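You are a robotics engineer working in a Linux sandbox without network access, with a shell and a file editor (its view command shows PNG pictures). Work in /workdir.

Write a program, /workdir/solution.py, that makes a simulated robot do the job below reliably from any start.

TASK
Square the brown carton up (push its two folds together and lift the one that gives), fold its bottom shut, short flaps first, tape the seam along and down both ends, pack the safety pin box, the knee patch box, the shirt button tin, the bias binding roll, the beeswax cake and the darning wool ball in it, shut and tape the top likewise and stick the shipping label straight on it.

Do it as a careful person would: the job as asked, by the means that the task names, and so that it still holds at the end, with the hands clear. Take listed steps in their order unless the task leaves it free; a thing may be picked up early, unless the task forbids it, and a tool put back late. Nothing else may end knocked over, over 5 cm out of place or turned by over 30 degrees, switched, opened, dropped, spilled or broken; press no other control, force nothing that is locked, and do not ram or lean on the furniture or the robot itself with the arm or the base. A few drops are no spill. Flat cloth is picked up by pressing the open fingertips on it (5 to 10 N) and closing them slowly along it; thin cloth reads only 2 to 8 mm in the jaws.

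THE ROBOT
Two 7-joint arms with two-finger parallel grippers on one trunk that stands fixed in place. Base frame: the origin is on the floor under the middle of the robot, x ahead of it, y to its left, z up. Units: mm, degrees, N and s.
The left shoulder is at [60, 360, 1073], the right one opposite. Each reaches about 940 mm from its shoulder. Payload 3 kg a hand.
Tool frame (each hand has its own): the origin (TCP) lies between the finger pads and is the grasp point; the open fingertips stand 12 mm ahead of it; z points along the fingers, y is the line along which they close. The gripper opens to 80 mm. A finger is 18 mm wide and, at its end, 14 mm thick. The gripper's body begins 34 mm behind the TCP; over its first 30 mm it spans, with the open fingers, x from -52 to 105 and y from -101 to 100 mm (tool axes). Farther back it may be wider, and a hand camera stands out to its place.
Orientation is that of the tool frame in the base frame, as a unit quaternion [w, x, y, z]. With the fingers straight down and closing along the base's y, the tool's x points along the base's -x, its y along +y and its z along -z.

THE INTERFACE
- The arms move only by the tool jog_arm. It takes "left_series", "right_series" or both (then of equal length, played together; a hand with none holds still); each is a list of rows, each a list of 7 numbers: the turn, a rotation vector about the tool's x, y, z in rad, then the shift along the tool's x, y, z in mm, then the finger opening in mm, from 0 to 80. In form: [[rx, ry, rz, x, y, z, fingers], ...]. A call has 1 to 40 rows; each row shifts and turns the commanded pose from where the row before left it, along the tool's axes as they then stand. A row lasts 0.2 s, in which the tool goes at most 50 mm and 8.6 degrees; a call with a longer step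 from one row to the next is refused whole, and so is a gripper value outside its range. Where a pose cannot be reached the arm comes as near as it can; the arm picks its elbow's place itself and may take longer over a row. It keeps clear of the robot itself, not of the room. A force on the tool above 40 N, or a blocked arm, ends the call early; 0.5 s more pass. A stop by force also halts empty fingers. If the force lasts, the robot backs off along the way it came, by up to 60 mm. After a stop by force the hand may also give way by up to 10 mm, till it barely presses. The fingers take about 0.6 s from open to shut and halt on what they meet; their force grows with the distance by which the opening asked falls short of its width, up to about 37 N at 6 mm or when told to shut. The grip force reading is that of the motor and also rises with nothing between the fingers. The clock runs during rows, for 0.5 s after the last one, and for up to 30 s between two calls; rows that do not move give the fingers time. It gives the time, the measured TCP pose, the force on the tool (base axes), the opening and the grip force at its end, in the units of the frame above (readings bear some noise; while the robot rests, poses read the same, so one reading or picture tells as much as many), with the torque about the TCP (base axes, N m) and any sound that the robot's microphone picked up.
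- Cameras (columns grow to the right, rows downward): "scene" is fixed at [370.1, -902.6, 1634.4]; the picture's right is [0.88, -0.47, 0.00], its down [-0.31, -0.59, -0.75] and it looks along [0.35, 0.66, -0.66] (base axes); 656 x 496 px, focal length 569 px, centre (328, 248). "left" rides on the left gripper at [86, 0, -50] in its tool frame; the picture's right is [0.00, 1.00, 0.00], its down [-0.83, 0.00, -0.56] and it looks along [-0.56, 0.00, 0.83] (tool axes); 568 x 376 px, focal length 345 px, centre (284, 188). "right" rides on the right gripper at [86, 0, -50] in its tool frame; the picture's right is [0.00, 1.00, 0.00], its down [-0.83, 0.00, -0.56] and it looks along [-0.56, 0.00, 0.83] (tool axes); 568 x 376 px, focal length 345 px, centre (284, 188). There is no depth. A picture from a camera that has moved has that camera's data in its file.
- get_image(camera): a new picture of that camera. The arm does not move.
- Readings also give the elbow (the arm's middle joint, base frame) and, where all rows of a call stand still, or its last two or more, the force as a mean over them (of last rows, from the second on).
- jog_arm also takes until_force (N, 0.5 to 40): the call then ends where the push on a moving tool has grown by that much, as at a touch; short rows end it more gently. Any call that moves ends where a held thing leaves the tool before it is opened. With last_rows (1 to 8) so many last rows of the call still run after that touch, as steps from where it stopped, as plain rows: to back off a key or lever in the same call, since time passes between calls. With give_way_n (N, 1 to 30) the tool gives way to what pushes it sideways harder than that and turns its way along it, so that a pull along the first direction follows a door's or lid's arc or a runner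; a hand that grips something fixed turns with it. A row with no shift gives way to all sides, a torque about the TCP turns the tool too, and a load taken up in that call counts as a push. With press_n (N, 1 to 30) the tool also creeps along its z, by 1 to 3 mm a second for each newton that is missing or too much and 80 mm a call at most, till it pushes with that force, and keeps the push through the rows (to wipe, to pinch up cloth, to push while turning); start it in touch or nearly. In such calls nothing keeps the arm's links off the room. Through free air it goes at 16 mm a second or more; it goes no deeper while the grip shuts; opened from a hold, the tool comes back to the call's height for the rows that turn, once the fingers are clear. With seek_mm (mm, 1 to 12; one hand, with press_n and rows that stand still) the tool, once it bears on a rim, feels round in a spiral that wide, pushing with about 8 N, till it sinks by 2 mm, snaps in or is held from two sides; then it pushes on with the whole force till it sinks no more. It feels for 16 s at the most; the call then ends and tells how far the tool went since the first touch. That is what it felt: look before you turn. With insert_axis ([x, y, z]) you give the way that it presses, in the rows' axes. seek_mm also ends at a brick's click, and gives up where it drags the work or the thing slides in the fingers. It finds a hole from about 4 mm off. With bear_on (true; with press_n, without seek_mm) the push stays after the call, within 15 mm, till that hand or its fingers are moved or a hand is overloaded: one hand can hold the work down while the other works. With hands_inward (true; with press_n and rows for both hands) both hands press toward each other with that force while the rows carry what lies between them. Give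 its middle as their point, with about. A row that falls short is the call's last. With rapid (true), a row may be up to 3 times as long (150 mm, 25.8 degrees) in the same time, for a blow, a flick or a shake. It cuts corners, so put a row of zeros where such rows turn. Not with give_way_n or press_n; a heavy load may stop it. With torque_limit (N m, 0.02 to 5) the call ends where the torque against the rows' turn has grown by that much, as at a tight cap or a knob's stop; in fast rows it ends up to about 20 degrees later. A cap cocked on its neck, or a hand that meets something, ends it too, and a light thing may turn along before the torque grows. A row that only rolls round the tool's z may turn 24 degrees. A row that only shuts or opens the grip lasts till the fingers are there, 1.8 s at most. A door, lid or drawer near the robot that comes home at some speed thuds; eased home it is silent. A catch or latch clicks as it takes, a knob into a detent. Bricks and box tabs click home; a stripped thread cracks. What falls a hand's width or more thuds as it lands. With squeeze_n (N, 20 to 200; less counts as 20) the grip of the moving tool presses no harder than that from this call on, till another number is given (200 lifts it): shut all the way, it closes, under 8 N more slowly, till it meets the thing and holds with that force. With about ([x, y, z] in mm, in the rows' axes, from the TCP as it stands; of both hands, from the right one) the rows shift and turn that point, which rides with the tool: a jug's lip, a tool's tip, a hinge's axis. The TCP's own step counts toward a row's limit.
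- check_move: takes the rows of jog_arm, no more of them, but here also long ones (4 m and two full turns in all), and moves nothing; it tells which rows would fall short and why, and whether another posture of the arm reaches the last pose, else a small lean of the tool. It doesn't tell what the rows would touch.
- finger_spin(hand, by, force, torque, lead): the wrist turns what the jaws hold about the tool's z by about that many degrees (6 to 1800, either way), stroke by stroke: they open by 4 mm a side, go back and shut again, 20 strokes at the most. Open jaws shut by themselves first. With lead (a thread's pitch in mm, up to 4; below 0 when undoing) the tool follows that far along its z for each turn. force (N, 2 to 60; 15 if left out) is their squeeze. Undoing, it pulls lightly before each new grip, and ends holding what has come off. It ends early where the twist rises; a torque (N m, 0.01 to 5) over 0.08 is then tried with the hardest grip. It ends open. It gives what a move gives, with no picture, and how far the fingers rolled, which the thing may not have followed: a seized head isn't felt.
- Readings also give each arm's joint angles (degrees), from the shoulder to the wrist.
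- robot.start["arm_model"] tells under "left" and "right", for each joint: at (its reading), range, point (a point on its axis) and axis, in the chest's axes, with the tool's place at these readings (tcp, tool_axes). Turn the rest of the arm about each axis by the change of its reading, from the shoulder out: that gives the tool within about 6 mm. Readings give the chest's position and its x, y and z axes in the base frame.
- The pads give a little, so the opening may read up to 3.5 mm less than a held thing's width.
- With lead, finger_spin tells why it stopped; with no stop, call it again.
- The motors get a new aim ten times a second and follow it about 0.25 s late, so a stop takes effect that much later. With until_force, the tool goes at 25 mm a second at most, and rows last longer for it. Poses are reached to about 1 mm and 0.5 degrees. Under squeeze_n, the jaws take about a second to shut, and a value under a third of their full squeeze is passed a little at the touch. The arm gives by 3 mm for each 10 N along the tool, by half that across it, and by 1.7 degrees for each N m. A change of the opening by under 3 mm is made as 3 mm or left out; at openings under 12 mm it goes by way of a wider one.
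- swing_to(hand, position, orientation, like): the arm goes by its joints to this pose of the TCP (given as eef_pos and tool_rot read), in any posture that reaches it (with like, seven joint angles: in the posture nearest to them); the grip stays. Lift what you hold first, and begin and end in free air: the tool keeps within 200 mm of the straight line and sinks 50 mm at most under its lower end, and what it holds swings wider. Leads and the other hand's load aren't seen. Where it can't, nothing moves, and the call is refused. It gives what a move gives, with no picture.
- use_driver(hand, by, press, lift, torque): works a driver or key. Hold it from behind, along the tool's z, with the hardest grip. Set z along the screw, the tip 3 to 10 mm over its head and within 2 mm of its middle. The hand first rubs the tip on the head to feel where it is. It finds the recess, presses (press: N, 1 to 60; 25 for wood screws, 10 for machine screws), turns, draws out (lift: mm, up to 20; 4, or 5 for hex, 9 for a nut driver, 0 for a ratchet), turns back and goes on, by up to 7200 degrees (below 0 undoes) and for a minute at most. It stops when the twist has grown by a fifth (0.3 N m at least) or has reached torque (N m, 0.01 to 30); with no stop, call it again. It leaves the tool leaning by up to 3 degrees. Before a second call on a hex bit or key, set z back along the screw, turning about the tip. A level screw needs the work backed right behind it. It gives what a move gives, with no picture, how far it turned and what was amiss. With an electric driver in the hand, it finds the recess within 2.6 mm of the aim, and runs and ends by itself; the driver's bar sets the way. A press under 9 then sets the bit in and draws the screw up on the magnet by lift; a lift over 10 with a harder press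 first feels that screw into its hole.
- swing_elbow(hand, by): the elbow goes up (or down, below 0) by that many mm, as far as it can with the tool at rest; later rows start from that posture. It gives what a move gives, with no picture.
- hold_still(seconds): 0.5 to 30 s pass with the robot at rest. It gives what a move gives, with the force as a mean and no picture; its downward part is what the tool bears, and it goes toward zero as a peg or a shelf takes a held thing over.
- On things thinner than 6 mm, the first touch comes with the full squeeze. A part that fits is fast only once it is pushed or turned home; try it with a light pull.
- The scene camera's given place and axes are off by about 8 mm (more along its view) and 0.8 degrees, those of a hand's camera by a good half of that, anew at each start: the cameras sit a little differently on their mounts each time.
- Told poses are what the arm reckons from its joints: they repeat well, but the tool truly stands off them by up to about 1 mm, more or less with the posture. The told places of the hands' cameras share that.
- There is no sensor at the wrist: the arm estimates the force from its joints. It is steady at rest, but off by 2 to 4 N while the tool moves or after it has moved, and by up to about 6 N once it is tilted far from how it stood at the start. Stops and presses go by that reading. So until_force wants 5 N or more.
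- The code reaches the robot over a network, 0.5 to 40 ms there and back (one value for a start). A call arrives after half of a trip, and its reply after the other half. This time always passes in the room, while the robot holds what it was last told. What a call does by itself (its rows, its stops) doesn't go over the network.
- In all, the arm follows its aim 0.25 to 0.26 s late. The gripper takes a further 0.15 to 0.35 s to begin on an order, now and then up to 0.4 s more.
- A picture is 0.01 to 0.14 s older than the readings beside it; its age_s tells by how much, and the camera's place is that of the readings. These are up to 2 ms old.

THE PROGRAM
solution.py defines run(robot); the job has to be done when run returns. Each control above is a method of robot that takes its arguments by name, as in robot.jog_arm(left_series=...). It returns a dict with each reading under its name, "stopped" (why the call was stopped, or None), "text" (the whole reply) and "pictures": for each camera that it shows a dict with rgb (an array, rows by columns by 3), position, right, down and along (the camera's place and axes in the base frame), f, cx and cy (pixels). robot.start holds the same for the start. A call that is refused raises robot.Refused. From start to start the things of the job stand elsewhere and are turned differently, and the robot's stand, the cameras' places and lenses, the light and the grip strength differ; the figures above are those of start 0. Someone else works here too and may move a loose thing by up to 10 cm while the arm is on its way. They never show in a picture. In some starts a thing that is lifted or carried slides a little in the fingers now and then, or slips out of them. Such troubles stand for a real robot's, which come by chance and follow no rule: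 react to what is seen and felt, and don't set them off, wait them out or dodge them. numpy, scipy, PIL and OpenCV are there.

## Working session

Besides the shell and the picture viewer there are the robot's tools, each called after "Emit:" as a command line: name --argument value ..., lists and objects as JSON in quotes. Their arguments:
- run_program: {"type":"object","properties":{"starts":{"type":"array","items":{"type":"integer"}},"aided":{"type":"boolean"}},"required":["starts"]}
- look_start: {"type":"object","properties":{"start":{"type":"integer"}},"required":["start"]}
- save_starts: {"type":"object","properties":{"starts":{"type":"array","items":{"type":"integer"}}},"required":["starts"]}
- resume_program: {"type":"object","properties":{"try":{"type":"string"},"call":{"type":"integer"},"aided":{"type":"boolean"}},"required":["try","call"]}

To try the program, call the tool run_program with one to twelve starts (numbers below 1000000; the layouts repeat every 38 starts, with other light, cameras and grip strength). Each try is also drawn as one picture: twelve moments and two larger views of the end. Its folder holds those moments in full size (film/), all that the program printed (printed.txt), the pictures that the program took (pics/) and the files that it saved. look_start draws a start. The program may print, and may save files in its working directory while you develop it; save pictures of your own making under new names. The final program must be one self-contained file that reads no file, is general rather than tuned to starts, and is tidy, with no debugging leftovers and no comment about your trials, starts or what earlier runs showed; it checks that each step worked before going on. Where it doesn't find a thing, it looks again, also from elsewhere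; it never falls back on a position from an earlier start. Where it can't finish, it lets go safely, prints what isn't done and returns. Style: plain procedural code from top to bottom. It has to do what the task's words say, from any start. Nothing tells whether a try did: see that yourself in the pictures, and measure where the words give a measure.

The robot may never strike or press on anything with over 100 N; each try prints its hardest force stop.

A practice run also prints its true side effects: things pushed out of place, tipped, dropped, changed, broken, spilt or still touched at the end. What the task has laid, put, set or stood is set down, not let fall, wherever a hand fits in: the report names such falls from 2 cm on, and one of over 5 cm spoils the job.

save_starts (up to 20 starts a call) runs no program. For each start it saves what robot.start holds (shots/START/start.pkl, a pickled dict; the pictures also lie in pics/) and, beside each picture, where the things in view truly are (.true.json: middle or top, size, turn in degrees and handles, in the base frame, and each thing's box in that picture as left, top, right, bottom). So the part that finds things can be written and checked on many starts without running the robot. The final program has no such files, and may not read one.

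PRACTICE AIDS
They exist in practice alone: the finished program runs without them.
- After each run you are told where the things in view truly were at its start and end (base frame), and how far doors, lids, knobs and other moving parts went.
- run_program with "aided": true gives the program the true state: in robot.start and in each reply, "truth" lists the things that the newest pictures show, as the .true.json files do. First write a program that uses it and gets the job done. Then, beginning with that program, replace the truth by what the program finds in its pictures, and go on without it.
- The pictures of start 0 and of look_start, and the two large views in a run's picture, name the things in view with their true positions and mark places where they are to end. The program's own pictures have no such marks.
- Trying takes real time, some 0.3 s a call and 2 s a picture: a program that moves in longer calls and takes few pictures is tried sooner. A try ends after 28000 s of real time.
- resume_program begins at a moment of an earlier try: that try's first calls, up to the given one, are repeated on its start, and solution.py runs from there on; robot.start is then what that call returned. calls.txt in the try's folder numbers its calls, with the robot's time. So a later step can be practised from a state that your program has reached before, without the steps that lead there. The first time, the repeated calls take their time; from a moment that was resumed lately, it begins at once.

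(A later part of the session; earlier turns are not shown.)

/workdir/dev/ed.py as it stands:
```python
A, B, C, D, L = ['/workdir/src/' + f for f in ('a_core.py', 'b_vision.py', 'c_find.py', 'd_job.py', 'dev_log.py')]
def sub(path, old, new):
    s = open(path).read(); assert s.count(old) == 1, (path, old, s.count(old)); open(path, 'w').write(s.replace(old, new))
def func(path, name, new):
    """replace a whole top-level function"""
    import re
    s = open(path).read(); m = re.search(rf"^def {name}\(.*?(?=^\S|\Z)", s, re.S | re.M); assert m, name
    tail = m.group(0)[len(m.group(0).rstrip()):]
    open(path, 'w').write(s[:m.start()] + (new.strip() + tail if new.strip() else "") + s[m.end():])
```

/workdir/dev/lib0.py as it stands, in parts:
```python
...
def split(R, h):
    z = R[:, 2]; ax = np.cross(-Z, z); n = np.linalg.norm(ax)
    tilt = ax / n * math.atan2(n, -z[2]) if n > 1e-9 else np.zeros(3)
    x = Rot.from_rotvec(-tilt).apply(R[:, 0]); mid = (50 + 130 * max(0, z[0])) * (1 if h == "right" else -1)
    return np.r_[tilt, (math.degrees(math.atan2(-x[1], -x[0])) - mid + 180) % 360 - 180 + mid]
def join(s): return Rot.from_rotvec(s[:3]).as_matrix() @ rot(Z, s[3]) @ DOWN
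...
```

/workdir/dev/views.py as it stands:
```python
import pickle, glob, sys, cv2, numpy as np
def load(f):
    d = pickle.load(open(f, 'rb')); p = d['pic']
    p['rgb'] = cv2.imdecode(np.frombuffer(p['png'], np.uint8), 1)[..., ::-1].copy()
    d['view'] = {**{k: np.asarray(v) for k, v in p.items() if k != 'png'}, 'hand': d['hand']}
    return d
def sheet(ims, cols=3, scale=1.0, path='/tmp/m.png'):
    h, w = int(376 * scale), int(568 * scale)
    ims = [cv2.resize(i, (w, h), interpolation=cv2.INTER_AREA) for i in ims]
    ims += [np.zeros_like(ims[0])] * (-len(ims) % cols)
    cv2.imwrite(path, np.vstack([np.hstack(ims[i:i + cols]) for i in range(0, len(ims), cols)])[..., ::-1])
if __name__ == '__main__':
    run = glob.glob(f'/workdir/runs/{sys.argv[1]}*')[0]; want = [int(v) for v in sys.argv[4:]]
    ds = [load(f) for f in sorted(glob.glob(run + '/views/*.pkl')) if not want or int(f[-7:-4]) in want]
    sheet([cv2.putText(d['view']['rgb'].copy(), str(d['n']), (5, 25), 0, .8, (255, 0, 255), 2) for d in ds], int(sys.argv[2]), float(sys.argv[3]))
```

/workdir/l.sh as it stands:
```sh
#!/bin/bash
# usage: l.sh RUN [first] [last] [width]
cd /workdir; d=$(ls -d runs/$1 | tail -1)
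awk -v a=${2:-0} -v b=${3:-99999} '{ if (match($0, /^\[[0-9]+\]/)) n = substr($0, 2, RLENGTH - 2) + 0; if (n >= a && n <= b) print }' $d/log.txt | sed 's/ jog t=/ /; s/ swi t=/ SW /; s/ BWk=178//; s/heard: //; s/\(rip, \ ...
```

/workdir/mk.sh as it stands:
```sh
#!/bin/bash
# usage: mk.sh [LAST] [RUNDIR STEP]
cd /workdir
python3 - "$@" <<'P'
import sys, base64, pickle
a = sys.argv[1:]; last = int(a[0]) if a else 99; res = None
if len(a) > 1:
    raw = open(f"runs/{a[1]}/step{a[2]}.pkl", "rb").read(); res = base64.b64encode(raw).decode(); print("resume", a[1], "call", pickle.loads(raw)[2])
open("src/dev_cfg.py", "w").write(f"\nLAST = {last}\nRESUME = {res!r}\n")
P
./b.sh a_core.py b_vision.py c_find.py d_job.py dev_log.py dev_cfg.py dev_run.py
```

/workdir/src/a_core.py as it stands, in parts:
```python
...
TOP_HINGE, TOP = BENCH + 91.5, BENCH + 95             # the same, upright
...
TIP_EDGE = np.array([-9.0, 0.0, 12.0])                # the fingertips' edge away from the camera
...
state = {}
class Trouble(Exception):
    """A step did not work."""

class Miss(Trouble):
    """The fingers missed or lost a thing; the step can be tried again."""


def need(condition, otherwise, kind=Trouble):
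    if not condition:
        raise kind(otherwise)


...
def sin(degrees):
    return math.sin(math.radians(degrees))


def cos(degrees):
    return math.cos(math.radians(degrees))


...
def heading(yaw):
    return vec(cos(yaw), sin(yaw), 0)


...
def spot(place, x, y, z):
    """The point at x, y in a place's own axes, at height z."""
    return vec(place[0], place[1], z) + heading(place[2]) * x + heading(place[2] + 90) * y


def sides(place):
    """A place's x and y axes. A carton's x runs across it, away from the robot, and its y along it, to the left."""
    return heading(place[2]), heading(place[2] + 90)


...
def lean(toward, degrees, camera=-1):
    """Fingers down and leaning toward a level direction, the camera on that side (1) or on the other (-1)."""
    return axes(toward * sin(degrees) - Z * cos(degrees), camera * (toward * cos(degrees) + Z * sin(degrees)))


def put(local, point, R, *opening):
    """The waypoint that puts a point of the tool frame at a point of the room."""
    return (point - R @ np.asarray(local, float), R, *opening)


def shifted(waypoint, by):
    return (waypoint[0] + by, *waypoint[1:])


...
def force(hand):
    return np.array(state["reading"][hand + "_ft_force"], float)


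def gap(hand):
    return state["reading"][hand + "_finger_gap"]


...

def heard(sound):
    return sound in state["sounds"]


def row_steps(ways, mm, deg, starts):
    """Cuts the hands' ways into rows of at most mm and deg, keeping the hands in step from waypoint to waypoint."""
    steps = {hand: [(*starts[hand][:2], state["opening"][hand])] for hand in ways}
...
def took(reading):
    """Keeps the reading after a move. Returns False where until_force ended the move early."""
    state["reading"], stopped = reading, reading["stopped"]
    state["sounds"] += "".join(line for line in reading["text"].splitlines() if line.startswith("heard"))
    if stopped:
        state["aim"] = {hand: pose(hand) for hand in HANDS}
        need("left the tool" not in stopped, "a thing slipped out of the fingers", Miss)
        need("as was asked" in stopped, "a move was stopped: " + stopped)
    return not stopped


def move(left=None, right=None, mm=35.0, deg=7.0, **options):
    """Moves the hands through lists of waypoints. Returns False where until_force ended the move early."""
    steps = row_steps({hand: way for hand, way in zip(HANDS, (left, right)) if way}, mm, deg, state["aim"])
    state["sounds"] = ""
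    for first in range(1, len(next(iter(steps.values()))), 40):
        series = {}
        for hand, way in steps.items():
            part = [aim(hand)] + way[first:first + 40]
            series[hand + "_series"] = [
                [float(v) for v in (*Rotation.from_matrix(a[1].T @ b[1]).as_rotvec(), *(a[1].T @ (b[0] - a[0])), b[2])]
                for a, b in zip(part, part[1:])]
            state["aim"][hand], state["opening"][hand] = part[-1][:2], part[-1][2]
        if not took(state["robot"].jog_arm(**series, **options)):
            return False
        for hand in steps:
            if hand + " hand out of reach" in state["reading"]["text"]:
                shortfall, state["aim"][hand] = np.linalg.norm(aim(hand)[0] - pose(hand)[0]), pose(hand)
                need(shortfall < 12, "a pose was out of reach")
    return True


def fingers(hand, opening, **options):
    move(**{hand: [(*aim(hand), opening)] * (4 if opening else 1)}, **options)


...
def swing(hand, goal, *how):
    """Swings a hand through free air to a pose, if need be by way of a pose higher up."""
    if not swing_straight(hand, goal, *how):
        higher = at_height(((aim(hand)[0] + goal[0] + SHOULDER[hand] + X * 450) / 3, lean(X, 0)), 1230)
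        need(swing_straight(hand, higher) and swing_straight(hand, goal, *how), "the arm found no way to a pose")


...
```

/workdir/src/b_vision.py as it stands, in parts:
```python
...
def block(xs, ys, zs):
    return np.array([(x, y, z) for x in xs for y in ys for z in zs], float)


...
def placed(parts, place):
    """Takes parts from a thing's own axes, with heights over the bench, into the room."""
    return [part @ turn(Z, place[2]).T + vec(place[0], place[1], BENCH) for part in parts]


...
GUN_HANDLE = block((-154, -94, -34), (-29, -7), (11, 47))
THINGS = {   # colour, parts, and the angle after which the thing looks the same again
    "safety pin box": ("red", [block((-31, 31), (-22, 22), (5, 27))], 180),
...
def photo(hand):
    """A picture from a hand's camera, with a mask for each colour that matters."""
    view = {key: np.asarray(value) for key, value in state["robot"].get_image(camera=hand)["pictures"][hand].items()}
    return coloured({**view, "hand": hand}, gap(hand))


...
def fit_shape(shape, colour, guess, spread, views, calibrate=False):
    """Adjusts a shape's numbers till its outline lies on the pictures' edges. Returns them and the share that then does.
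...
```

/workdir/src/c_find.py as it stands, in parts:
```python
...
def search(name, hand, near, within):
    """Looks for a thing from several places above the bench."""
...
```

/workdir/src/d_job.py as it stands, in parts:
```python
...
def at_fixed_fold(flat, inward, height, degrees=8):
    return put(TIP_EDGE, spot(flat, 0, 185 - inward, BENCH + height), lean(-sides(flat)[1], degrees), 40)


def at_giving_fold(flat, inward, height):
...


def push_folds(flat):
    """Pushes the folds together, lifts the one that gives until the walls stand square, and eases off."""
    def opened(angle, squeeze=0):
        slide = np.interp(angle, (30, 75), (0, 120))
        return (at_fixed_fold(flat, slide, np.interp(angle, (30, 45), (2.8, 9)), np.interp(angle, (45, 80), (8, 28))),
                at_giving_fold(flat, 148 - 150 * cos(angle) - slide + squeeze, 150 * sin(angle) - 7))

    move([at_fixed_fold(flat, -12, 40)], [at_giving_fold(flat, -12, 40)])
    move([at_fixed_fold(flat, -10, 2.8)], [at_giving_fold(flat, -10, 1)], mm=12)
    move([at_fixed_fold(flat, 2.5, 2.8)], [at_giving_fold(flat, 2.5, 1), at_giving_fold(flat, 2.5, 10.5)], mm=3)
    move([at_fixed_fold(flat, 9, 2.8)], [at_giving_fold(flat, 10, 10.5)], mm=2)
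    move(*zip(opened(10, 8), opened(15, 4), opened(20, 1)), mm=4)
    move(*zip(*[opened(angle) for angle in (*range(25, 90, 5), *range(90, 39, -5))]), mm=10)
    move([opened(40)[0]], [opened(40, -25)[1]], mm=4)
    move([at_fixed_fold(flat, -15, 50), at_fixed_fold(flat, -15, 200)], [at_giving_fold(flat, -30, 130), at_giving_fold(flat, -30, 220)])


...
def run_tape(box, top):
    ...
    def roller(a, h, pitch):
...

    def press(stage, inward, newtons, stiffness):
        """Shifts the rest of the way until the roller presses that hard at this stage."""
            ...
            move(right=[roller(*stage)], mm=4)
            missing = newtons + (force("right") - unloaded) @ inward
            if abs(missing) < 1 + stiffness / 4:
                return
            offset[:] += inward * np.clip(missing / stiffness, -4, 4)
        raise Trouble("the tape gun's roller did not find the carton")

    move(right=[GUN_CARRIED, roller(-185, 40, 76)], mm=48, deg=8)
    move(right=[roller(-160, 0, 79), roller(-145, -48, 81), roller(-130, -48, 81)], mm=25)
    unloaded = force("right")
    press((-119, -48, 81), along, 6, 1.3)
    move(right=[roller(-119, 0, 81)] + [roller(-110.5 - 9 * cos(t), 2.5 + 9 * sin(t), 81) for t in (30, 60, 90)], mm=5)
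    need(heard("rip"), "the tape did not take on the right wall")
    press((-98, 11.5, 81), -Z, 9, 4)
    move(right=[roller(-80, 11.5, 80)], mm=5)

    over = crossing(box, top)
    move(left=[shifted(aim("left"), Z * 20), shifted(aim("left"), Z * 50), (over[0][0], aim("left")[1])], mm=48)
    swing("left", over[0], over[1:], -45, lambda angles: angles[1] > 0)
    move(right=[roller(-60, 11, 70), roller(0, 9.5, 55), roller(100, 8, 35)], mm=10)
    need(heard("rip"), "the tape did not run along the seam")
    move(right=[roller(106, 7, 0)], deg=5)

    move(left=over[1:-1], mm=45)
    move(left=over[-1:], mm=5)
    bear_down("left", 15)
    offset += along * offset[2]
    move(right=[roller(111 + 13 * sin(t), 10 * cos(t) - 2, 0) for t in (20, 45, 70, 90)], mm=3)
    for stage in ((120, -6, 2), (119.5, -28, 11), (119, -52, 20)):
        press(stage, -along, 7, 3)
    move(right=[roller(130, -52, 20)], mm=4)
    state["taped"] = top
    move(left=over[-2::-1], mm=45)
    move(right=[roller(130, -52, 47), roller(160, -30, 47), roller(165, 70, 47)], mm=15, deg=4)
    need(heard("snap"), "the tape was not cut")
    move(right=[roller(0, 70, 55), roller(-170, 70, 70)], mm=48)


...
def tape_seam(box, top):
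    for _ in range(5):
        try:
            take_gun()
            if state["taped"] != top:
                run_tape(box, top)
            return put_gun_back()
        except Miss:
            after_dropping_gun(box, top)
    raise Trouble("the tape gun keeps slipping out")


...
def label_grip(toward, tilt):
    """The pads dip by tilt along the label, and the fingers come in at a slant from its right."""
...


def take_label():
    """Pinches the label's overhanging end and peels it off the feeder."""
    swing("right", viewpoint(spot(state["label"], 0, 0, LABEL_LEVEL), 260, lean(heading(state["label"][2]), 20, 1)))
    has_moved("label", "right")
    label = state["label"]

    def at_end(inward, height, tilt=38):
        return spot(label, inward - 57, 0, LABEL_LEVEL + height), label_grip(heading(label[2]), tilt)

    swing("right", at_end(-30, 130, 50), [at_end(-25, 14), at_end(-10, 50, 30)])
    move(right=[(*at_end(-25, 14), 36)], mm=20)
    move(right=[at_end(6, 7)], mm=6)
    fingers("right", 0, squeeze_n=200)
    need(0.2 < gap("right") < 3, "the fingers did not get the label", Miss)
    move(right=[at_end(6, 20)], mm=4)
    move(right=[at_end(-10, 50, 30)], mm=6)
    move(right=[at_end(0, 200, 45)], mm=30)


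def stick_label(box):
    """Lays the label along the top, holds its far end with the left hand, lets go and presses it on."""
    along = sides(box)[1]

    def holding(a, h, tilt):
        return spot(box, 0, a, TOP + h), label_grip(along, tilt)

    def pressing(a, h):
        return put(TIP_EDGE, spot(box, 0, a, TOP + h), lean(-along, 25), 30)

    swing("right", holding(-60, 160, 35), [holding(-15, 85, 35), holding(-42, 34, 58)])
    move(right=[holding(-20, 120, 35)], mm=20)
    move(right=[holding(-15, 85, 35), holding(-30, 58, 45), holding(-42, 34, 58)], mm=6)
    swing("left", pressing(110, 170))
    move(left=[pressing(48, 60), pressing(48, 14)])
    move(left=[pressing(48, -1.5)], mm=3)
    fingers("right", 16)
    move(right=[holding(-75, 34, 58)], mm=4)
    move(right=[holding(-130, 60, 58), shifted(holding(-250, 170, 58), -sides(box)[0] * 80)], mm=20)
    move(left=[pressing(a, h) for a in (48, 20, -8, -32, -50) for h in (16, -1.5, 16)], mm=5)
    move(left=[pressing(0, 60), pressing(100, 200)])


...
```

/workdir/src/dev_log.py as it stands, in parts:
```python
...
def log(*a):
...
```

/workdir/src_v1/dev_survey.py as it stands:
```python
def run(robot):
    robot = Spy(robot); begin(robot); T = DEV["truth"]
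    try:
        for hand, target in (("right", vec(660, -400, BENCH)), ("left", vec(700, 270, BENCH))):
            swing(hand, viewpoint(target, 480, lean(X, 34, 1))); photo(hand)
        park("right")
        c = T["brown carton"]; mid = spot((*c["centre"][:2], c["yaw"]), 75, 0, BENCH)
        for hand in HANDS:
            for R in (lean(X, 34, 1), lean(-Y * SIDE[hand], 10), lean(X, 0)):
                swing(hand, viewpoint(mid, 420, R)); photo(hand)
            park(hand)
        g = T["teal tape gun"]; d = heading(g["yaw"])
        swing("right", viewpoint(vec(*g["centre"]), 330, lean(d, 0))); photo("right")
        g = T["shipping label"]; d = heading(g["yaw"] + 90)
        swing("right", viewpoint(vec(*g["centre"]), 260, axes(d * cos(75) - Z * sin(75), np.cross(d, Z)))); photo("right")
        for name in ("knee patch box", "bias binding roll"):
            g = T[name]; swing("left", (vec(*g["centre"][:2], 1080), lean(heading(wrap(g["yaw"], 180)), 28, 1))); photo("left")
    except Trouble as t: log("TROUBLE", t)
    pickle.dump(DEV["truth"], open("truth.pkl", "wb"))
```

```bash
cd /workdir; python3 - <<'P'
import glob,re
for r in sorted(glob.glob('runs/083_start*')):
    L=[l for l in open(r+'/log.txt') if ' fold_shut:' in l]
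    for k in range(0,len(L),13):
        part=L[k:k+13]
        out=[]
        last=''
        for i,l in enumerate(part):
            m=re.search(r' C\[.*',l)
            if m: last=m.group(0).split('<')[0].strip()
            if i in (2,7,9,12): out.append(last[1:])
        print(r[9:], ' | '.join(out)[:230])
P
```

```text
start0 [537, -51, 1002]/-85/90 BBFk=-4 BWk=94 LW=86 RBF=66 RW=86 | [545, -61, 1004]/-89/91 BBFk=-4 FBF=59 | [538, -66, 1002]/-85/90 BBFk=51 FBF=60 | [537, -67, 1001]/-84/90
start0 [695, -47, 927]/-88/90 BTFk=-11 FTF=-11 LTF=-47 RTF=68 | [695, -56, 927]/-89/89 BTFk=58 FTF=-12 | [695, -56, 927]/-89/89 BTFk=58 FTF=-12 | [692, -53, 927]/-87/90 BTFk=56 FTF=55
start0 
start11 [533, 29, 1002]/-75/90 BBFk=-5 BWk=95 LW=85 RBF=64 RW=85 | [542, 18, 1004]/-80/91 BBFk=-6 FBF=59 | [535, 13, 1003]/-76/90 BBFk=49 FBF=60 | [530, 11, 1002]/-75/90 BBFk=85
start11 [690, 57, 927]/-80/90 BTFk=-11 FTF=-12 LTF=-47 RTF=64 | [686, 54, 927]/-81/89 BTFk=58 FTF=-12 | [686, 54, 927]/-81/89 BTFk=58 FTF=-12 | [684, 57, 927]/-79/90 BTFk=54 FTF=55
start11 
start16 [515, -19, 1002]/-82/90 BWk=93 LW=87 RBF=67 RW=87 | [520, -24, 1003]/-85/91 FBF=58 | [513, -30, 1002]/-81/90 BBFk=51 FBF=60 | [512, -31, 1001]/-80/90
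start16 [677, -3, 927]/-85/90 BTFk=-11 FTF=-12 LTF=-47 RTF=68 | [675, -7, 927]/-86/89 BTFk=58 FTF=-12 | [674, -7, 927]/-86/89 BTFk=58 FTF=-12 | [670, -3, 927]/-83/90 BTFk=55 FTF=55
start16 
start17 [538, -16, 1002]/-83/90 BWk=93 LW=87 RBF=72 RW=87 | [541, -19, 1003]/-86/90 FBF=59 | [532, -24, 1002]/-80/90 BBFk=48 FBF=60 | [527, -26, 1001]/-79/90 BBFk=81 FBF=85
start2 [522, -18, 1002]/-82/90 BWk=94 LW=86 RBF=69 RW=86 | [527, -25, 1003]/-85/91 FBF=59 | [520, -30, 1002]/-81/90 BBFk=51 FBF=60 | [520, -31, 1001]/-80/90
start2 [677, -1, 927]/-84/90 BTFk=-11 FTF=-11 LTF=-47 RTF=72 | [676, -3, 927]/-85/89 BTFk=59 FTF=-11 | [676, -3, 927]/-85/89 BTFk=59 FTF=-11 | [671, 0, 927]/-82/90 BTFk=56 FTF=54
start2 
start22 [519, -89, 1003]/-88/90 BBFk=-5 BWk=94 LW=86 RBF=70 RW=86 | [525, -99, 1004]/-91/91 BBFk=-5 FBF=59 | [518, -102, 1003]/-87/90 BBFk=51 FBF=60 | [512, -102, 1001]/-86/90
start22 [677, -93, 927]/-92/90 BTFk=-11 FTF=-11 LTF=-47 RTF=71 | [677, -96, 928]/-93/89 BTFk=58 FTF=-11 | [675, -94, 927]/-92/89 BTFk=58 FTF=-11 | [672, -91, 927]/-90/90 BTFk=55 FTF=56
start22 
start3 [592, -20, 1002]/-82/90 BBFk=-4 BWk=94 LW=86 RBF=72 RW=86 | [598, -24, 1003]/-85/91 BBFk=-4 FBF=59 | [590, -30, 1003]/-80/90 BBFk=50 FBF=60 | [589, -31, 1001]/-80/90
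start31 [519, -101, 1003]/-89/90 BWk=93 LW=87 RBF=72 RW=87 | [523, -105, 1003]/-91/91 FBF=59 | [515, -109, 1003]/-87/90 BBFk=50 FBF=60 | [515, -111, 1001]/-86/90
start31 [677, -103, 927]/-93/90 BTFk=-11 FTF=-12 LTF=-47 RTF=69 | [676, -105, 927]/-93/89 BTFk=58 FTF=-12 | [676, -105, 927]/-93/89 BTFk=58 FTF=-12 | [672, -102, 927]/-91/90 BTFk=55 FTF=54
start31 
start33 [517, -18, 1002]/-82/90 BWk=93 LW=87 RBF=73 RW=87 | [522, -22, 1003]/-85/91 FBF=59 | [513, -27, 1002]/-80/90 BBFk=49 FBF=60 | [509, -28, 1001]/-80/90
start33 [677, -3, 927]/-85/90 BTFk=-10 FTF=-11 LTF=-47 RTF=73 | [676, -5, 927]/-85/89 BTFk=58 FTF=-11 | [676, -5, 927]/-85/89 BTFk=58 FTF=-11 | [672, -2, 927]/-83/90 BTFk=56 FTF=54
start33 
start5 [523, -67, 1002]/-86/90 BBFk=-5 BWk=94 LW=86 RBF=72 RW=86 | [528, -76, 1004]/-90/91 BBFk=-5 FBF=58 | [520, -81, 1003]/-86/90 BBFk=50 FBF=60 | [515, -82, 1001]/-85/90 BBFk=87
start9 [517, -19, 1002]/-83/90 BWk=93 LW=87 RBF=73 RW=87 | [521, -22, 1003]/-86/91 FBF=59 | [513, -27, 1002]/-81/90 BBFk=50 FBF=60 | [509, -28, 1001]/-80/90 BBFk=87
start9 [677, -4, 927]/-85/90 BTFk=-12 FTF=-10 LTF=-47 RTF=72 | [675, -7, 927]/-86/89 BTFk=59 FTF=-10 | [675, -7, 927]/-86/89 BTFk=59 FTF=-10 | [671, -3, 927]/-83/90 BTFk=56 FTF=54
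start9 
```

```bash
cd /workdir; grep -H "left the tool" runs/*/log.txt | grep -v TROUBLE | cut -c1-260; echo; ./l.sh 083_start5 104 135 230
```

```text
runs/080_start1/log.txt:[104] tape_seam:1006 jog t=223 |r 601,-218,1215.1 F=0.4,-1.2,0.5 g=0.0 TIGHT r j5=-162 <heard: thud> <stopped in row 4 (right hand): the held thing left the tool> C[514, -55, 1001]/-83/90 BBFk=86  <shipping [612, -587, 955]/-113/0>
runs/081_start1/log.txt:[105] experiment:1339 jog t=223 |l 591,27,1066.8 F=1.2,1.9,5.7 g=35.4 |r 608,-451,1045.8 F=-0.3,-0.5,0.1 g=0.0 <heard: thud> <stopped in row 5 (right hand): the held thing left the tool> C[514, -55, 1001]/-83/90 BBFk=86 
runs/081_start1/log.txt:SLIP a move was stopped: stopped in row 5 (right hand): the held thing left the tool; the commanded pose is now the measured one
runs/082_start1/log.txt:[112] experiment:1339 jog t=281 |r 759,-328,988.2 F=-1.2,-1.0,0.7 g=0.0 <stopped in row 32 (right hand): the held thing left the tool> C[519, -52, 1001]/-84/90  <tape [793, -311, 909]/6/0>
runs/082_start1/log.txt:[141] experiment:1339 jog t=440 |r 759,-347,991.7 F=-1.0,0.7,-0.6 g=0.0 <stopped in row 34 (right hand): the held thing left the tool> C[519, -52, 1001]/-84/90  <tape [817, -333, 909]/16/0>
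runs/082_start1/log.txt:[164] experiment:1339 jog t=550 |r 759,-331,988.5 F=-0.9,-2.0,-0.3 g=0.0 <stopped in row 39 (right hand): the held thing left the tool> C[519, -52, 1001]/-84/90  <tape [775, -352, 909]/19/0>
runs/082_start1/log.txt:[200] experiment:1339 jog t=764 |r 760,-351,992.2 F=-0.8,0.1,0.1 g=0.0 <stopped in row 5 (right hand): the held thing left the tool> <tape [814, -336, 909]/16/0>
runs/082_start1/log.txt:[216] experiment:1339 jog t=828 |r 759,-349,992.4 F=-1.1,0.7,-3.0 g=0.0 <stopped in row 35 (right hand): the held thing left the tool> C[519, -52, 1001]/-84/90  <tape [798, -349, 909]/30/0>
runs/083_start33/log.txt:[130] put_gun_back:1057 jog t=281 |r 520,-335,930.0 F=-0.2,1.8,-1.7 g=0.0 <stopped in row 4 (right hand): the held thing left the tool> <tape [552, -353, 909]/6/0>
runs/083_start5/log.txt:[94] run_tape:1088 jog t=199 |l 600,5,1067.4 F=-0.2,-1.3,6.0 g=36.5 |r 596,-302,1268.6 F=-2.8,0.7,1.4 g=0.0 <heard: thud, thud> <stopped in row 25 (right hand): the held thing left the tool> C[516, -81, 1001]/-85/90 BBFk=84 FBF=87 

[104] take_gun:1039 SW 213 |l 601,5,1063.0 F=1.0,-1.5,13.0 g=35.9 |r 611,-192,1113.7 F=2.0,-1.3,0.9 g=50.4 q=11,3,6,108,-0,69,-106
[105] has_moved:549 photo right
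   find tape gun [ 647.2  -94.6 -117.6] true ([685.0, -481.0, 1129.0], 1.0)
[105] take_gun:1039 swing_to REFUSED it found no way there; nothing moved
[105] take_gun:1039 swing_to REFUSED it found no way there; nothing moved
[105] take_gun:1039 swing_to REFUSED it found no way there; nothing moved
[105] take_gun:1039 swing_to REFUSED it found no way there; nothing moved
[106] take_gun:1039 SW 218 |l 601,5,1063.0 F=0.5,-1.3,13.5 g=35.9 |r 591,-200,1230.1 F=1.2,-1.4,2.0 g=50.4 q=11,-1,6,96,0,85,17
[106] take_gun:1039 swing_to REFUSED it found no way there; nothing moved
[106] take_gun:1039 swing_to REFUSED it found no way there; nothing moved
[106] take_gun:1039 swing_to REFUSED it found no way there; nothing moved
[106] take_gun:1039 swing_to REFUSED it found no way there; nothing moved
TROUBLE the arm found no way to a pose ['do:1382', 'tape_bottom:1309', 'tape_seam:1137', 'take_gun:1039', 'swing:296']
```

```bash
cd /workdir; cat dev/taping.py | head -40; python3 dev/taping.py 083 | awk '/start0|start11/{p=1} /start1[67]|start2|start3|start5|start9/{p=0} p' | head -90 | cut -c1-150
```

```text
import sys, glob, re, numpy as np, math
# prints roller positions relative to the true carton, per call, for the tapings of a run
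for d in sorted(glob.glob(f'/workdir/runs/{sys.argv[1]}_start*')):
    C = None; out = []; base = None; fit = None
    for l in open(d + '/log.txt'):
        m = re.search(r' C\[(-?\d+), (-?\d+), (\d+)\]/(-?\d+)', l)
        if m:
            x, y, z, yaw = map(float, m.groups()); yaw += 90; u = np.array([math.cos(math.radians(yaw)), math.sin(math.radians(yaw))]); C = np.array([x, y]) + u * (77 if z > 990 else -77); v = np.array([-u[1], u[0]])
        m = re.search(r'fit (bottom up|shut) .*-> \[ *(\S+) +(\S+) +(\S+) *\]', l)
        if m: fit = np.array([float(g) for g in m.groups()[1:]])
        if 'run_tape' in l or 'press:' in l:
            m = re.search(r'\|r (-?\d+),(-?\d+),(\S+) F=(\S+),(\S+),(\S+) g=(\S+)', l)
            if not m or ' swi ' in l: continue
            p = np.array([float(g) for g in m.groups()]); n = len(out)
            if n == 0: print('\n' + d[-8:], 'fit error across/along', np.round([(fit[:2] - C) @ u, (fit[:2] - C) @ v]), end=': ')
            if n == 1: base = p[3:6]
            out.append(1)
            if base is not None:
                F = p[3:6] - base; print(f"{'P' if 'press:' in l else ''}{(p[:2] - C) @ v:.0f},{p[2]:.0f}({F[:2] @ v:.0f},{F[2]:.0f}){'g' if p[6] > 22.9 else ''}{'r' * l.count('rip')}{'S' * l.count('snap')}", end=' ')
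        elif 'put_gun_back' in l or l.startswith('===='): out = []; base = None
3_start0 fit error across/along [2. 1.]: -141,1188(0,0) P-129,1188(0,0) P-126,1188(0,-0) P-123,1188(-3,2) P-121,1189(-2,1) P-119,1189(-5,0) -109,1250(
3_start0 fit error across/along [-0. -3.]: -145,1115(0,0) P-133,1115(-0,1) P-129,1116(-1,-1) P-126,1116(-3,-0) P-124,1115(-4,-1) P-123,1116(-5,-0) -11
_start11 fit error across/along [-0.  1.]: -142,1188(0,0) P-130,1188(-1,0) P-128,1189(-4,0) P-126,1188(-3,0) P-125,1188(-5,1) -117,1249(-0,3)rr P-100,
_start11 fit error across/along [-2. -4.]: -146,1116(0,0) P-134,1116(2,1) P-131,1116(-0,1) P-128,1116(-3,1) P-126,1116(-3,-0)r P-124,1116(-4,-0) P-123
```

```bash
cd /workdir; python3 dev/taping.py 083 | grep -E "start(0|11|3|9)\b" | cut -c1-900
```

```text
3_start0 fit error across/along [2. 1.]: -141,1188(0,0) P-129,1188(0,0) P-126,1188(0,-0) P-123,1188(-3,2) P-121,1189(-2,1) P-119,1189(-5,0) -109,1250(-2,4)rr P-96,1251(-4,10) -75,1251(-1,10)r 238,1190(2,8)rrrrrr 295,1088(2,4) 314,1078(1,1) P311,1082(6,0)r P302,1087(6,0)r P288,1090(7,-0)r 298,1089(-0,1) 298,1090(2,0) 273,1275(1,-0)S -132,1303(1,2) 
3_start0 fit error across/along [-0. -3.]: -145,1115(0,0) P-133,1115(-0,1) P-129,1116(-1,-1) P-126,1116(-3,-0) P-124,1115(-4,-1) P-123,1116(-5,-0) -114,1175(0,1)r P-101,1176(-0,5)r P-102,1176(-0,6) P-102,1176(-1,10) -82,1176(-3,12)r -81,1176(-1,13) 232,1115(-2,6)rrrrr 290,1014(-2,6)r 308,1006(2,7) P304,1009(7,7) P301,1017(13,8)g P301,1016(10,10)g P301,1016(7,8)g P299,1021(21,12)g P299,1020(12,10)g P300,1020(9,12)g P300,1019(9,12)g 305,1014(-2,0)r 303,1015(-3,-0) 278,1200(-0,-2) 
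_start11 fit error across/along [-0.  1.]: -142,1188(0,0) P-130,1188(-1,0) P-128,1189(-4,0) P-126,1188(-3,0) P-125,1188(-5,1) -117,1249(-0,3)rr P-100,1249(1,6) P-100,1249(1,6) P-101,1248(1,7) P-101,1248(0,9) -80,1248(0,12)r -79,1248(1,10) 228,1188(0,9)rrrrr 286,1086(1,4)r 307,1078(5,7) P305,1081(8,9) P300,1089(15,12)g P300,1089(11,12)g P301,1088(9,12)g P301,1088(8,11)g P297,1093(23,15)g P297,1092(16,15)g P297,1092(11,12)g P299,1091(9,11)g P299,1091(7,11)g 307,1086(2,-1)r 281,1273(1,-0)S -124,1300(1,-0) 
_start11 fit error across/along [-2. -4.]: -146,1116(0,0) P-134,1116(2,1) P-131,1116(-0,1) P-128,1116(-3,1) P-126,1116(-3,-0)r P-124,1116(-4,-0) P-123,1116(-5,-1) -112,1175(-1,2)r P-99,1175(-1,0) P-99,1174(-2,4)r P-100,1174(-2,8) -79,1174(-3,8)r -79,1174(-2,9) 234,1114(-1,7)rrrrrr 292,1013(-0,6) 309,1004(6,7) P309,1009(11,8) P309,1008(9,8) P310,1008(9,8)r P309,1004(7,2) P299,1010(5,0)r P299,1010(6,1) P286,1012(5,1)rrS P286,1012(5,2) 294,1013(-0,2) 267,1199(0,2)S -137,1226(0,1) 
3_start3 fit error across/along [-0.  3.]: -140,1189(0,0) P-129,1189(-0,1) P-126,1189(-4,-0) P-125,1189(-4,-0) P-124,1189(-5,-1) -115,1248(-2,2)rrr P-101,1251(-0,8) -80,1251(-1,9)r 233,1190(1,8)rrrrr 291,1088(1,5)r 311,1080(4,6) P305,1084(6,7) P301,1090(12,10)g P302,1090(9,10)g P302,1090(9,10)g P302,1090(7,9)g P298,1095(21,13)g P298,1094(14,11)g P300,1094(9,11)g P300,1093(7,10)g 307,1090(1,1)gr 306,1090(1,-0)g 280,1275(1,0) 
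3_start9 fit error across/along [-1. -0.]: -143,1188(0,0) P-132,1189(0,0) P-128,1189(-1,1) P-126,1189(-4,1) P-125,1188(-4,0) P-123,1188(-5,1) -115,1248(-3,6)rr P-101,1252(-1,10) -80,1252(-1,10)r 233,1190(-0,9)rrrrrr 291,1087(2,5)r 312,1080(6,5) P311,1079(12,1)r P311,1079(10,0) P311,1079(7,0) P301,1085(4,1)r P302,1086(5,2) P287,1088(3,2)r P287,1088(5,2) 295,1089(-2,2) 270,1275(-1,2)S -134,1302(1,1) 
3_start9 fit error across/along [-1. -1.]: -143,1116(0,0) P-132,1115(-0,-1) P-128,1116(-0,-1) P-124,1116(-3,0) P-123,1116(-4,-1)r P-122,1116(-5,-0) P-121,1116(-4,0) P-121,1116(-5,-0) -110,1177(-4,3)rrrS P-96,1179(-2,8) -75,1179(-0,8)r 238,1118(-0,6)rrrrrr 295,1016(-1,3)r 314,1006(3,0) P313,1009(8,-0)r P303,1014(6,-2)r P289,1017(4,-2)rrS P289,1017(6,-1) 297,1017(0,-1) 272,1202(1,-0)S -134,1230(0,-1) 
```

```bash
cd /workdir; python3 - <<'P'
import sys; sys.path.insert(0,'dev')
from ed import *
func(A,'heard','''
def heard(sound):
    """Whether the microphone has picked this sound up since the last time of asking."""
    sounds, state["sounds"] = state["sounds"], ""
    return sound in sounds
''')
sub(A,'''    state["sounds"] = ""
    for first''','''    for first''')
sub(A,'''class Miss(Trouble):
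    """The fingers missed or lost a thing; the step can be tried again."""
''','''class Miss(Trouble):
    """The fingers missed or met a thing; the step can be tried again."""


class Slip(Miss):
    """A thing slipped out of the fingers."""
''')
sub(A,'''"a thing slipped out of the fingers", Miss)
        need("as was asked" in stopped, "a move was stopped: " + stopped)''','''"a thing slipped out of the fingers", Slip)
        need("as was asked" in stopped, "a hand met something", Miss)''')
sub(D,'''    move([at_fixed_fold(flat, 9, 2.8)], [at_giving_fold(flat, 10, 10.5)], mm=2)
''','''    for inward in np.arange(11, 26, 1.5):
        move([at_fixed_fold(flat, inward, 2.8)], [at_giving_fold(flat, inward, 10.5)], mm=2)
        if (force("left") - force("right")) @ sides(flat)[1] / 2 > 27:
            break
''')
sub(D,'''    move(right=[roller(-160, 0, 79), roller(-145, -48, 81), roller(-130, -48, 81)], mm=25)
    unloaded = force("right")
    press((-119, -48, 81), along, 6, 1.3)
    move(right=[roller(-119, 0, 81)] + [roller(-110.5 - 9 * cos(t), 2.5 + 9 * sin(t), 81) for t in (30, 60, 90)], mm=5)
''','''    move(right=[roller(-160, 0, 79), roller(-145, -46, 81), roller(-132, -46, 81)], mm=25)
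    unloaded = force("right")
    press((-121, -46, 81), along, 5, 1.3)
    move(right=[roller(-118, -46, 81), roller(-118, 0, 81), *[roller(-110.5 - 9 * cos(t), 2.5 + 9 * sin(t), 81) for t in (30, 60, 90)]],
         mm=5)
''')
sub(D,'''    move(right=[roller(111 + 13 * sin(t), 10 * cos(t) - 2, 0) for t in (20, 45, 70, 90)], mm=3)
    for stage in ((120, -6, 2), (119.5, -28, 11), (119, -52, 20)):
        press(stage, -along, 7, 3)
    move(right=[roller(130, -52, 20)], mm=4)
    state["taped"] = top
    move(left=over[-2::-1], mm=45)
    move(right=[roller(130, -52, 47), roller(160, -30, 47), roller(165, 70, 47)], mm=15, deg=4)
''','''    move(right=[roller(120, 7, 0), roller(133, 3, 0), roller(133, -9, 1)], mm=4)
    heard("rip")
    for stage in ((124, -9, 2), (123, -28, 11), (122, -47, 20)):
        press(stage, -along, 7, 2.2)
    move(right=[roller(134, -47, 20)], mm=4)
    need(heard("rip"), "the tape did not take on the left wall")
    state["taped"] = top
    move(left=over[-2::-1], mm=45)
    move(right=[roller(134, -47, 47), roller(164, -25, 47), roller(168, 70, 47)], mm=15, deg=4)
''')
sub(D,'''        except Miss:
            after_dropping_gun''','''        except Slip:
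            after_dropping_gun''')
sub(D,'''    move(right=[(*at_end(-25, 14), 36)], mm=20)
    move(right=[at_end(6, 7)], mm=6)
    fingers("right", 0, squeeze_n=200)
    need(0.2 < gap("right") < 3, "the fingers did not get the label", Miss)
    move(right=[at_end(6, 20)], mm=4)
    move(right=[at_end(-10, 50, 30)], mm=6)
''','''    move(right=[(*at_end(-25, 14), 44)], mm=20)
    move(right=[at_end(8, 13)], mm=6)
    fingers("right", 0, squeeze_n=200)
    move(right=[at_end(8, 20)], mm=4)
    move(right=[at_end(-10, 50, 30)], mm=6)
    need(0.2 < gap("right") < 3, "the fingers did not get the label", Miss)
''')
sub(D,'''    swing("left", pressing(110, 170))
''','''    swing("left", pressing(110, 170))
    photo("left"), photo("right")
''')
sub(D,'''    move(right=[holding(-20, 120, 35)], mm=20)
''','''    photo("right")
    move(right=[holding(-20, 120, 35)], mm=20)
''')
P
./mk.sh 99 083_start22 14
```

```text
resume 083_start22 call 369
built
```

Emit:
resume_program --try "083_start22" --call 369 --aided true

```text
start 22: the program ran to its end; ended at 872 s after 49 calls; force stops 1, the hardest at 50 N; side effects: none; picture: runs/086_start22/film.png
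truly, at the start (base frame, mm): safety pin box middle [742.0, 305.0, 896.0], turned -138.0 degrees; brown carton inside top [552.0, -90.0, 958.0], turned -98.0 degrees; knee patch box middle [669.0, 248.0, 898.0], turned -146.0 degrees; shirt button tin middle [596.0, 192.0, 897.0], turned -138.0 degrees; bias binding roll middle [798.0, 232.0, 899.0], turned -146.0 degrees; beeswax cake middle [725.0, 176.0, 896.0], turned -138.0 degrees; darning wool ball middle [652.0, 119.0, 901.0], turned -146.0 degrees; shipping label middle [510.0, -637.0, 955.0], turned -111.0 degrees; rubber stamp middle [620.0, 460.0, 919.0], turned -90.0 degrees; order tray middle [697.0, 212.0, 887.0], turned -142.0 degrees; repair ticket middle [520.0, 460.0, 881.0], turned -90.0 degrees; brown carton back wall middle [572.0, -244.0, 891.0], turned to 178.0 degrees (shut 90.0, open 0.0); brown carton back top flap middle [655.0, -255.0, 891.0], turned to 0.0 degrees (shut 90.0, open 0.0); brown carton back bottom flap middle [489.0, -233.0, 891.0], turned to 0.0 degrees (shut 90.0, open 0.0); ink pad middle [800.0, 460.0, 888.0], turned -90.0 degrees; teal tape gun middle [621.0, -479.0, 909.0], turned 4.0 degrees
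truly, at the end (base frame, mm): brown carton middle [671.0, -94.0, 927.0], turned -91.0 degrees; shipping label middle [595.0, -98.0, 975.0], turned -3.0 degrees; teal tape gun middle [619.0, -480.0, 909.0], turned 3.0 degrees; label feeder middle [536.0, -647.0, 917.0], turned -111.0 degrees; brown carton right top flap middle [594.0, -167.0, 969.0], turned to 90.0 degrees (shut 90.0, open 0.0); brown carton right wall middle [593.0, -205.0, 927.0], turned to 90.0 degrees (shut 90.0, open 0.0); brown carton back top flap middle [556.0, -93.0, 973.0], turned to 90.3 degrees (shut 90.0, open 0.0)
truly, parts that move: brown carton back wall turns from 90 (shut) to 0 (open) degrees: 178 at the start, 89.6 to 178 on the way, 90 at the end; brown carton back top flap turns from 90 (shut) to 0 (open) degrees: 0 at the start, -110.2 to 90.3 on the way, 90.3 at the end; brown carton back bottom flap turns from 90 (shut) to 0 (open) degrees: 0 at the start, -11.1 to 90.3 on the way, 90 at the end; brown carton front top flap turns from 90 (shut) to 0 (open) degrees: 0 at the start, -109.5 to 90.3 on the way, 90.3 at the end; brown carton front bottom flap turns from 90 (shut) to 0 (open) degrees: 0 at the start, -6.7 to 90.3 on the way, 90 at the end; brown carton left wall turns from 90 (shut) to 0 (open) degrees: 2 at the start, 2 to 90.4 on the way, 90 at the end; brown carton left top flap turns from 90 (shut) to 0 (open) degrees: 0 at the start, -47.4 to 90 on the way, 90 at the end; brown carton left bottom flap turns from 90 (shut) to 0 (open) degrees: 0 at the start, 0 to 90 on the way, 89.7 at the end
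Once more: a hand met something.
ALL DONE
```

```bash
cd /workdir; ./l.sh 086_start22 0 999 230; ls runs/086_start22/views
```

```text
==== 14 labelling call 369 cpu 1 [ 5.947e+02 -9.270e+01 -2.000e-01]
[370] views_of_carton:665 SW 771 |l 462,65,1203.4 F=-2.5,1.5,-2.3 g=20.0 q=34,-18,1,121,3,67,-16 
[371] views_of_carton:665 SW 772 |r 462,-251,1203.5 F=-0.7,-0.3,-0.7 g=50.0 q=12,-31,0,132,7,71,-39
[372] views_of_carton:667 photo left C[671, -94, 927]/-91/90 
[373] views_of_carton:667 photo right
   fit shut [ 5.947e+02 -9.270e+01 -2.000e-01] -> [ 5.938e+02 -9.270e+01 -4.000e-01] shear 89.7 share 0.88 [88. 88. 89. 88.]
[374] park:305 SW 775 |l 419,430,1229.9 F=-0.2,2.1,-1.9 g=20.0 q=-10,-35,-0,128,-0,86,-11
[375] take_label:1259 SW 779 |r 511,-639,1131.0 F=-0.1,0.5,-0.4 g=50.0 q=-28,-15,-4,132,4,43,-194
[376] has_moved:554 photo right
   find label [ 509.4 -638.3  -20.9] true ([510.0, -637.0, 955.0], -111.0)
[377] take_label:1266 SW 785 |r 428,-607,1084.6 F=1.3,-0.3,-0.7 g=50.0 q=-49,-23,0,148,62,58,12
[378] take_label:1267 787 |r 433,-608,968.7 F=-1.1,-2.3,-1.4 g=44.0
[379] take_label:1268 789 |r 465,-621,967.9 F=1.4,-1.2,-1.8 g=44.0
[380] take_label:1269 790 |r 463,-621,975.6 F=4.2,-0.2,15.4 g=1.0 <stopped in row 1 (right hand): the force on the tool passed its limit at 50 N (the readings are from after the stop)> <shipping [511, -637, 973]/-111/29>
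   BACK OFF left
[381] back_off:310 792 |l 419,430,1229.2 F=-0.3,1.9,-1.0 g=32.0 |r 463,-621,975.6 F=4.1,-0.8,15.3 g=1.0
   BACK OFF right
[382] back_off:310 794 |r 464,-622,977.4 F=-0.3,-1.7,-3.8 g=30.2 <shipping [512, -638, 959]/-111/3>
[383] back_off:314 797 |r 386,-616,1153.8 F=1.1,-0.5,-1.7 g=30.2 <shipping [512, -638, 955]/-111/0>
[384] views_of_carton:665 SW 800 |l 461,65,1203.7 F=-1.4,1.9,-2.2 g=32.0 q=34,-18,1,121,3,67,-16
[385] views_of_carton:665 SW 802 |r 461,-250,1204.1 F=-0.4,-0.2,-1.2 g=30.2 q=13,-31,0,132,6,72,-39
[386] views_of_carton:667 photo left
[387] views_of_carton:667 photo right
   fit shut [ 5.938e+02 -9.270e+01 -4.000e-01] -> [ 5.938e+02 -9.260e+01 -5.000e-01] shear 89.8 share 0.89 [88. 88. 90. 88.]
[388] park:305 SW 805 |l 420,430,1229.8 F=-2.7,0.6,-2.3 g=32.0 q=-11,-34,-0,128,0,86,-11
[389] take_label:1259 SW 809 |r 511,-639,1130.5 F=-1.0,0.1,0.5 g=30.2 q=-28,-15,-4,132,4,43,-194
[390] has_moved:554 photo right
   find label [ 510.9 -638.8  -20.4] true ([512.0, -638.0, 955.0], -111.0)
[391] take_label:1266 SW 815 |r 430,-609,1084.7 F=1.7,-1.3,-0.9 g=30.2 q=-50,-22,0,148,62,59,12
[392] take_label:1267 817 |r 434,-611,968.7 F=2.1,-2.4,-1.1 g=44.2
[393] take_label:1268 819 |r 465,-622,968.4 F=0.6,-0.6,-2.5 g=44.2
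[394] take_label:1269 820 |r 468,-623,974.7 F=7.5,-3.0,13.1 g=0.5 <shipping [515, -639, 966]/-111/0>
[395] take_label:1270 821 |r 465,-621,975.7 F=3.2,-1.8,1.2 g=0.5 <shipping [512, -638, 967]/-110/0>
[396] take_label:1271 823 |r 448,-616,1005.4 F=3.3,-1.9,-3.1 g=0.5
[397] take_label:1273 825 |r 457,-619,1155.2 F=0.1,-1.7,-0.2 g=0.5
[398] stick_label:1286 SW 827 |r 594,-153,1134.5 F=0.5,-2.1,0.3 g=0.5 q=3,22,1,88,48,109,-15
[399] stick_label:1287 photo right
[400] stick_label:1288 829 |r 594,-112,1094.5 F=0.2,-1.4,1.6 g=0.5
[401] stick_label:1289 832 |r 594,-135,1009.0 F=0.7,-2.0,2.0 g=0.5
[402] stick_label:1290 SW 836 |l 595,32,1152.1 F=0.1,0.6,-2.0 g=32.0 q=17,5,9,104,25,61,-74
[403] stick_label:1291 photo left
[404] stick_label:1291 photo right
[405] stick_label:1292 838 |l 594,-31,996.1 F=0.4,1.2,-1.0 g=29.0
[406] stick_label:1293 840 |l 595,-31,989.7 F=-4.5,3.3,15.4 g=29.0
[407] stick_label:1294 842 |l 595,-31,989.7 F=-4.5,3.3,15.5 g=29.0 |r 594,-134,1009.5 F=-0.5,-0.2,1.5 g=16.5
[408] stick_label:1295 844 |l 595,-31,989.7 F=-4.5,3.4,15.6 g=29.0 |r 593,-167,1009.2 F=1.0,-0.2,2.0 g=16.5 <shipping [595, -98, 975]/-3/1>
[409] stick_label:1296 847 |l 595,-31,989.7 F=-4.5,3.7,15.5 g=29.0 |r 512,-342,1145.9 F=0.0,0.5,0.5 g=16.5
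[410] stick_label:1297 856 |l 594,-87,997.7 F=-1.2,1.2,-3.2 g=29.0
[411] stick_label:1297 861 |l 594,-130,998.6 F=-0.5,0.6,-2.3 g=29.0
[412] stick_label:1298 863 |l 594,21,1182.3 F=-1.5,0.1,-3.3 g=29.0
[413] views_of_carton:665 SW 866 |l 461,66,1203.5 F=-1.0,0.8,-2.1 g=29.0 q=34,-18,1,121,3,67,-16
[414] views_of_carton:665 SW 867 |r 461,-251,1203.1 F=-1.1,-1.5,-1.7 g=16.5 q=12,-31,0,132,6,71,-39
[415] views_of_carton:667 photo left
[416] views_of_carton:667 photo right
[417] park:305 SW 870 |l 419,430,1230.3 F=-0.4,1.5,-1.0 g=29.0 q=-10,-34,-1,128,-0,86,-11
[418] park:305 SW 872 |r 420,-430,1230.4 F=-2.2,-0.1,0.0 g=16.5 q=-10,-34,-1,128,-0,86,-11
372.pkl
373.pkl
376.pkl
386.pkl
387.pkl
390.pkl
399.pkl
403.pkl
404.pkl
415.pkl
416.pkl
```

```bash
cd /workdir; python3 dev/views.py 086_start22 3 0.9 399 403 404 415 416
```

```text
(no output)
```

View /tmp/m.png

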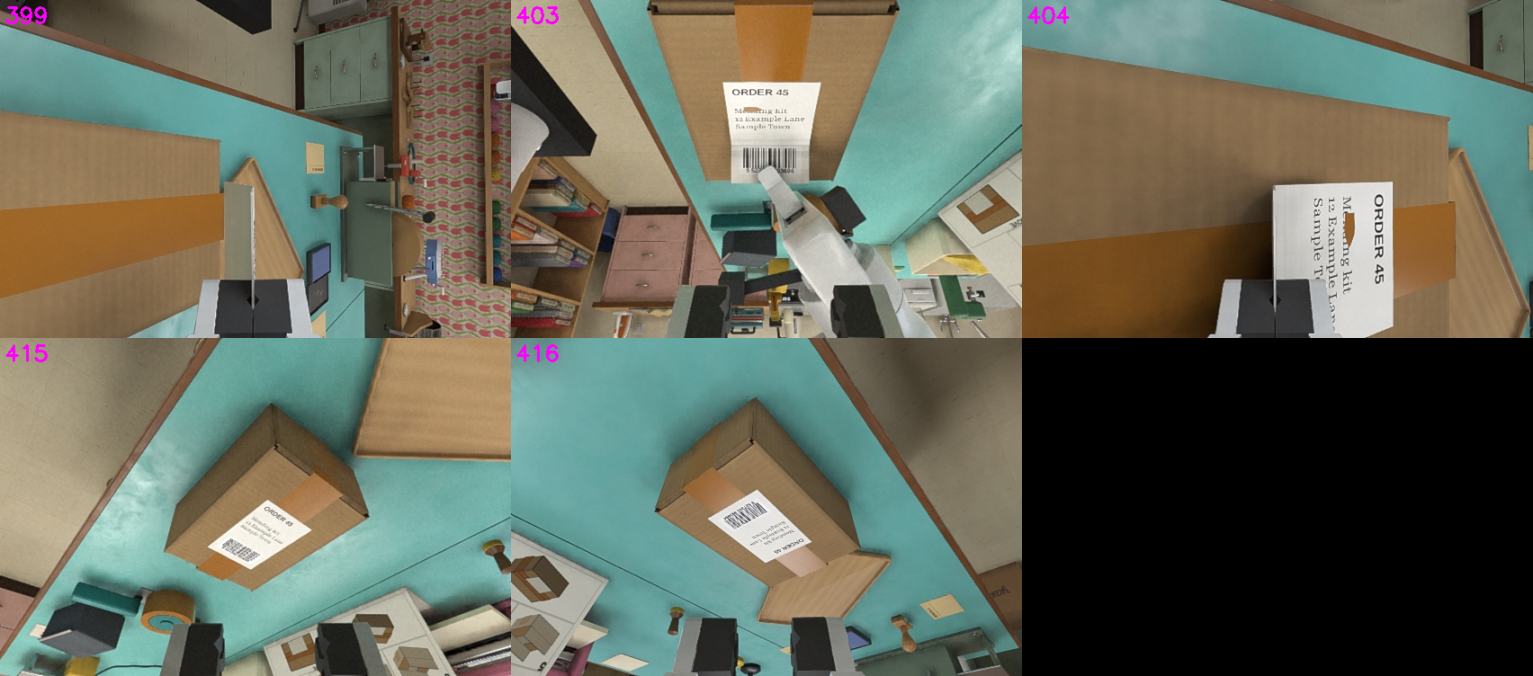

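```bash
cd /workdir; python3 - <<'P'
import sys; sys.path.insert(0,'dev')
from ed import *
sub(D,'''    move(right=[(*at_end(-25, 14), 44)], mm=20)
    move(right=[at_end(8, 13)], mm=6)
    fingers("right", 0, squeeze_n=200)
    move(right=[at_end(8, 20)], mm=4)
    move(right=[at_end(-10, 50, 30)], mm=6)
''','''    move(right=[(*at_end(-25, 10), 28)], mm=20)
    move(right=[at_end(-5, 5), at_end(11, 5), at_end(12, 20.5)], mm=6)
    fingers("right", 0, squeeze_n=200)
    move(right=[at_end(12, 26), at_end(-4, 52, 30)], mm=6)
''')
sub(D,"[at_end(-25, 14), at_end(-10, 50, 30)])","[at_end(-25, 10), at_end(-4, 52, 30)])")
func(D,'stick_label','''
def holding_label(place, x, height, tilt):
    return spot(place, x, 0, TOP + height), label_grip(heading(place[2]), tilt)


def lay_label(goal):
    """Lays the held label on the top, and lays it anew until the left hand's camera sees it straight. Returns where the hand aimed."""
    aimed, laying = goal.copy(), ((-12, 85, 35), (-25, 58, 45), (-37, 33, 58))
    swing("right", holding_label(goal, -60, 160, 35), [holding_label(goal, *stage) for stage in laying])
    move(right=[holding_label(goal, -20, 120, 35)], mm=20)
    swing("left", on_label(goal, 110, 170))
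    for _ in range(4):
        move(right=[holding_label(aimed, *stage) for stage in laying], mm=6)
        seen, share = fit_shape(lambda x: placed(HELD_LABEL, x), "pale", goal, (10, 10, 8), [photo("left")])
        log("   label", np.round(seen - goal, 1), share)
        need(share > 0.4, "the label does not lie on the carton")
        if np.all(np.abs(seen - goal) < (8, 8, 2.5)):
            return aimed
        move(right=[holding_label(aimed, *stage) for stage in laying[::-1]], mm=6)
        aimed += goal - seen
    raise Trouble("the label does not lie straight")


def on_label(place, x, height):
    return put(TIP_EDGE, spot(place, x, 0, TOP + height), lean(-heading(place[2]), 32), 30)


def stick_label(box):
    """Lays the label along the top, holds its far end with the left hand, lets go and presses it on."""
    goal = box + (0, 0, 90)
    aimed = lay_label(goal)
    move(left=[on_label(goal, 60, 60), on_label(goal, 42, 14)])
    move(left=[on_label(goal, 42, -1.5)], mm=3)
    fingers("right", 16)
    move(right=[holding_label(aimed, -72, 33, 58)], mm=4)
    move(right=[holding_label(goal, -130, 60, 58), shifted(holding_label(goal, -250, 170, 58), -sides(box)[0] * 80)], mm=20)
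    move(left=[on_label(goal, x, height) for x in (50, 25, 0, -25, -48) for height in (14, -1.5, 14)], mm=5)
    move(left=[on_label(goal, 0, 60), on_label(goal, 100, 200)])
''')
sub(B,'''THINGS = {''','''HELD_LABEL = [block((-19, 57), (-38, 38), (95, 95.2)), np.vstack([block([-19], (-38, 38), [95]), block([-39], (-38, 38), [127])])]
THINGS = {''')
P
./mk.sh 99 083_start22 14
```

```text
resume 083_start22 call 369
built
```

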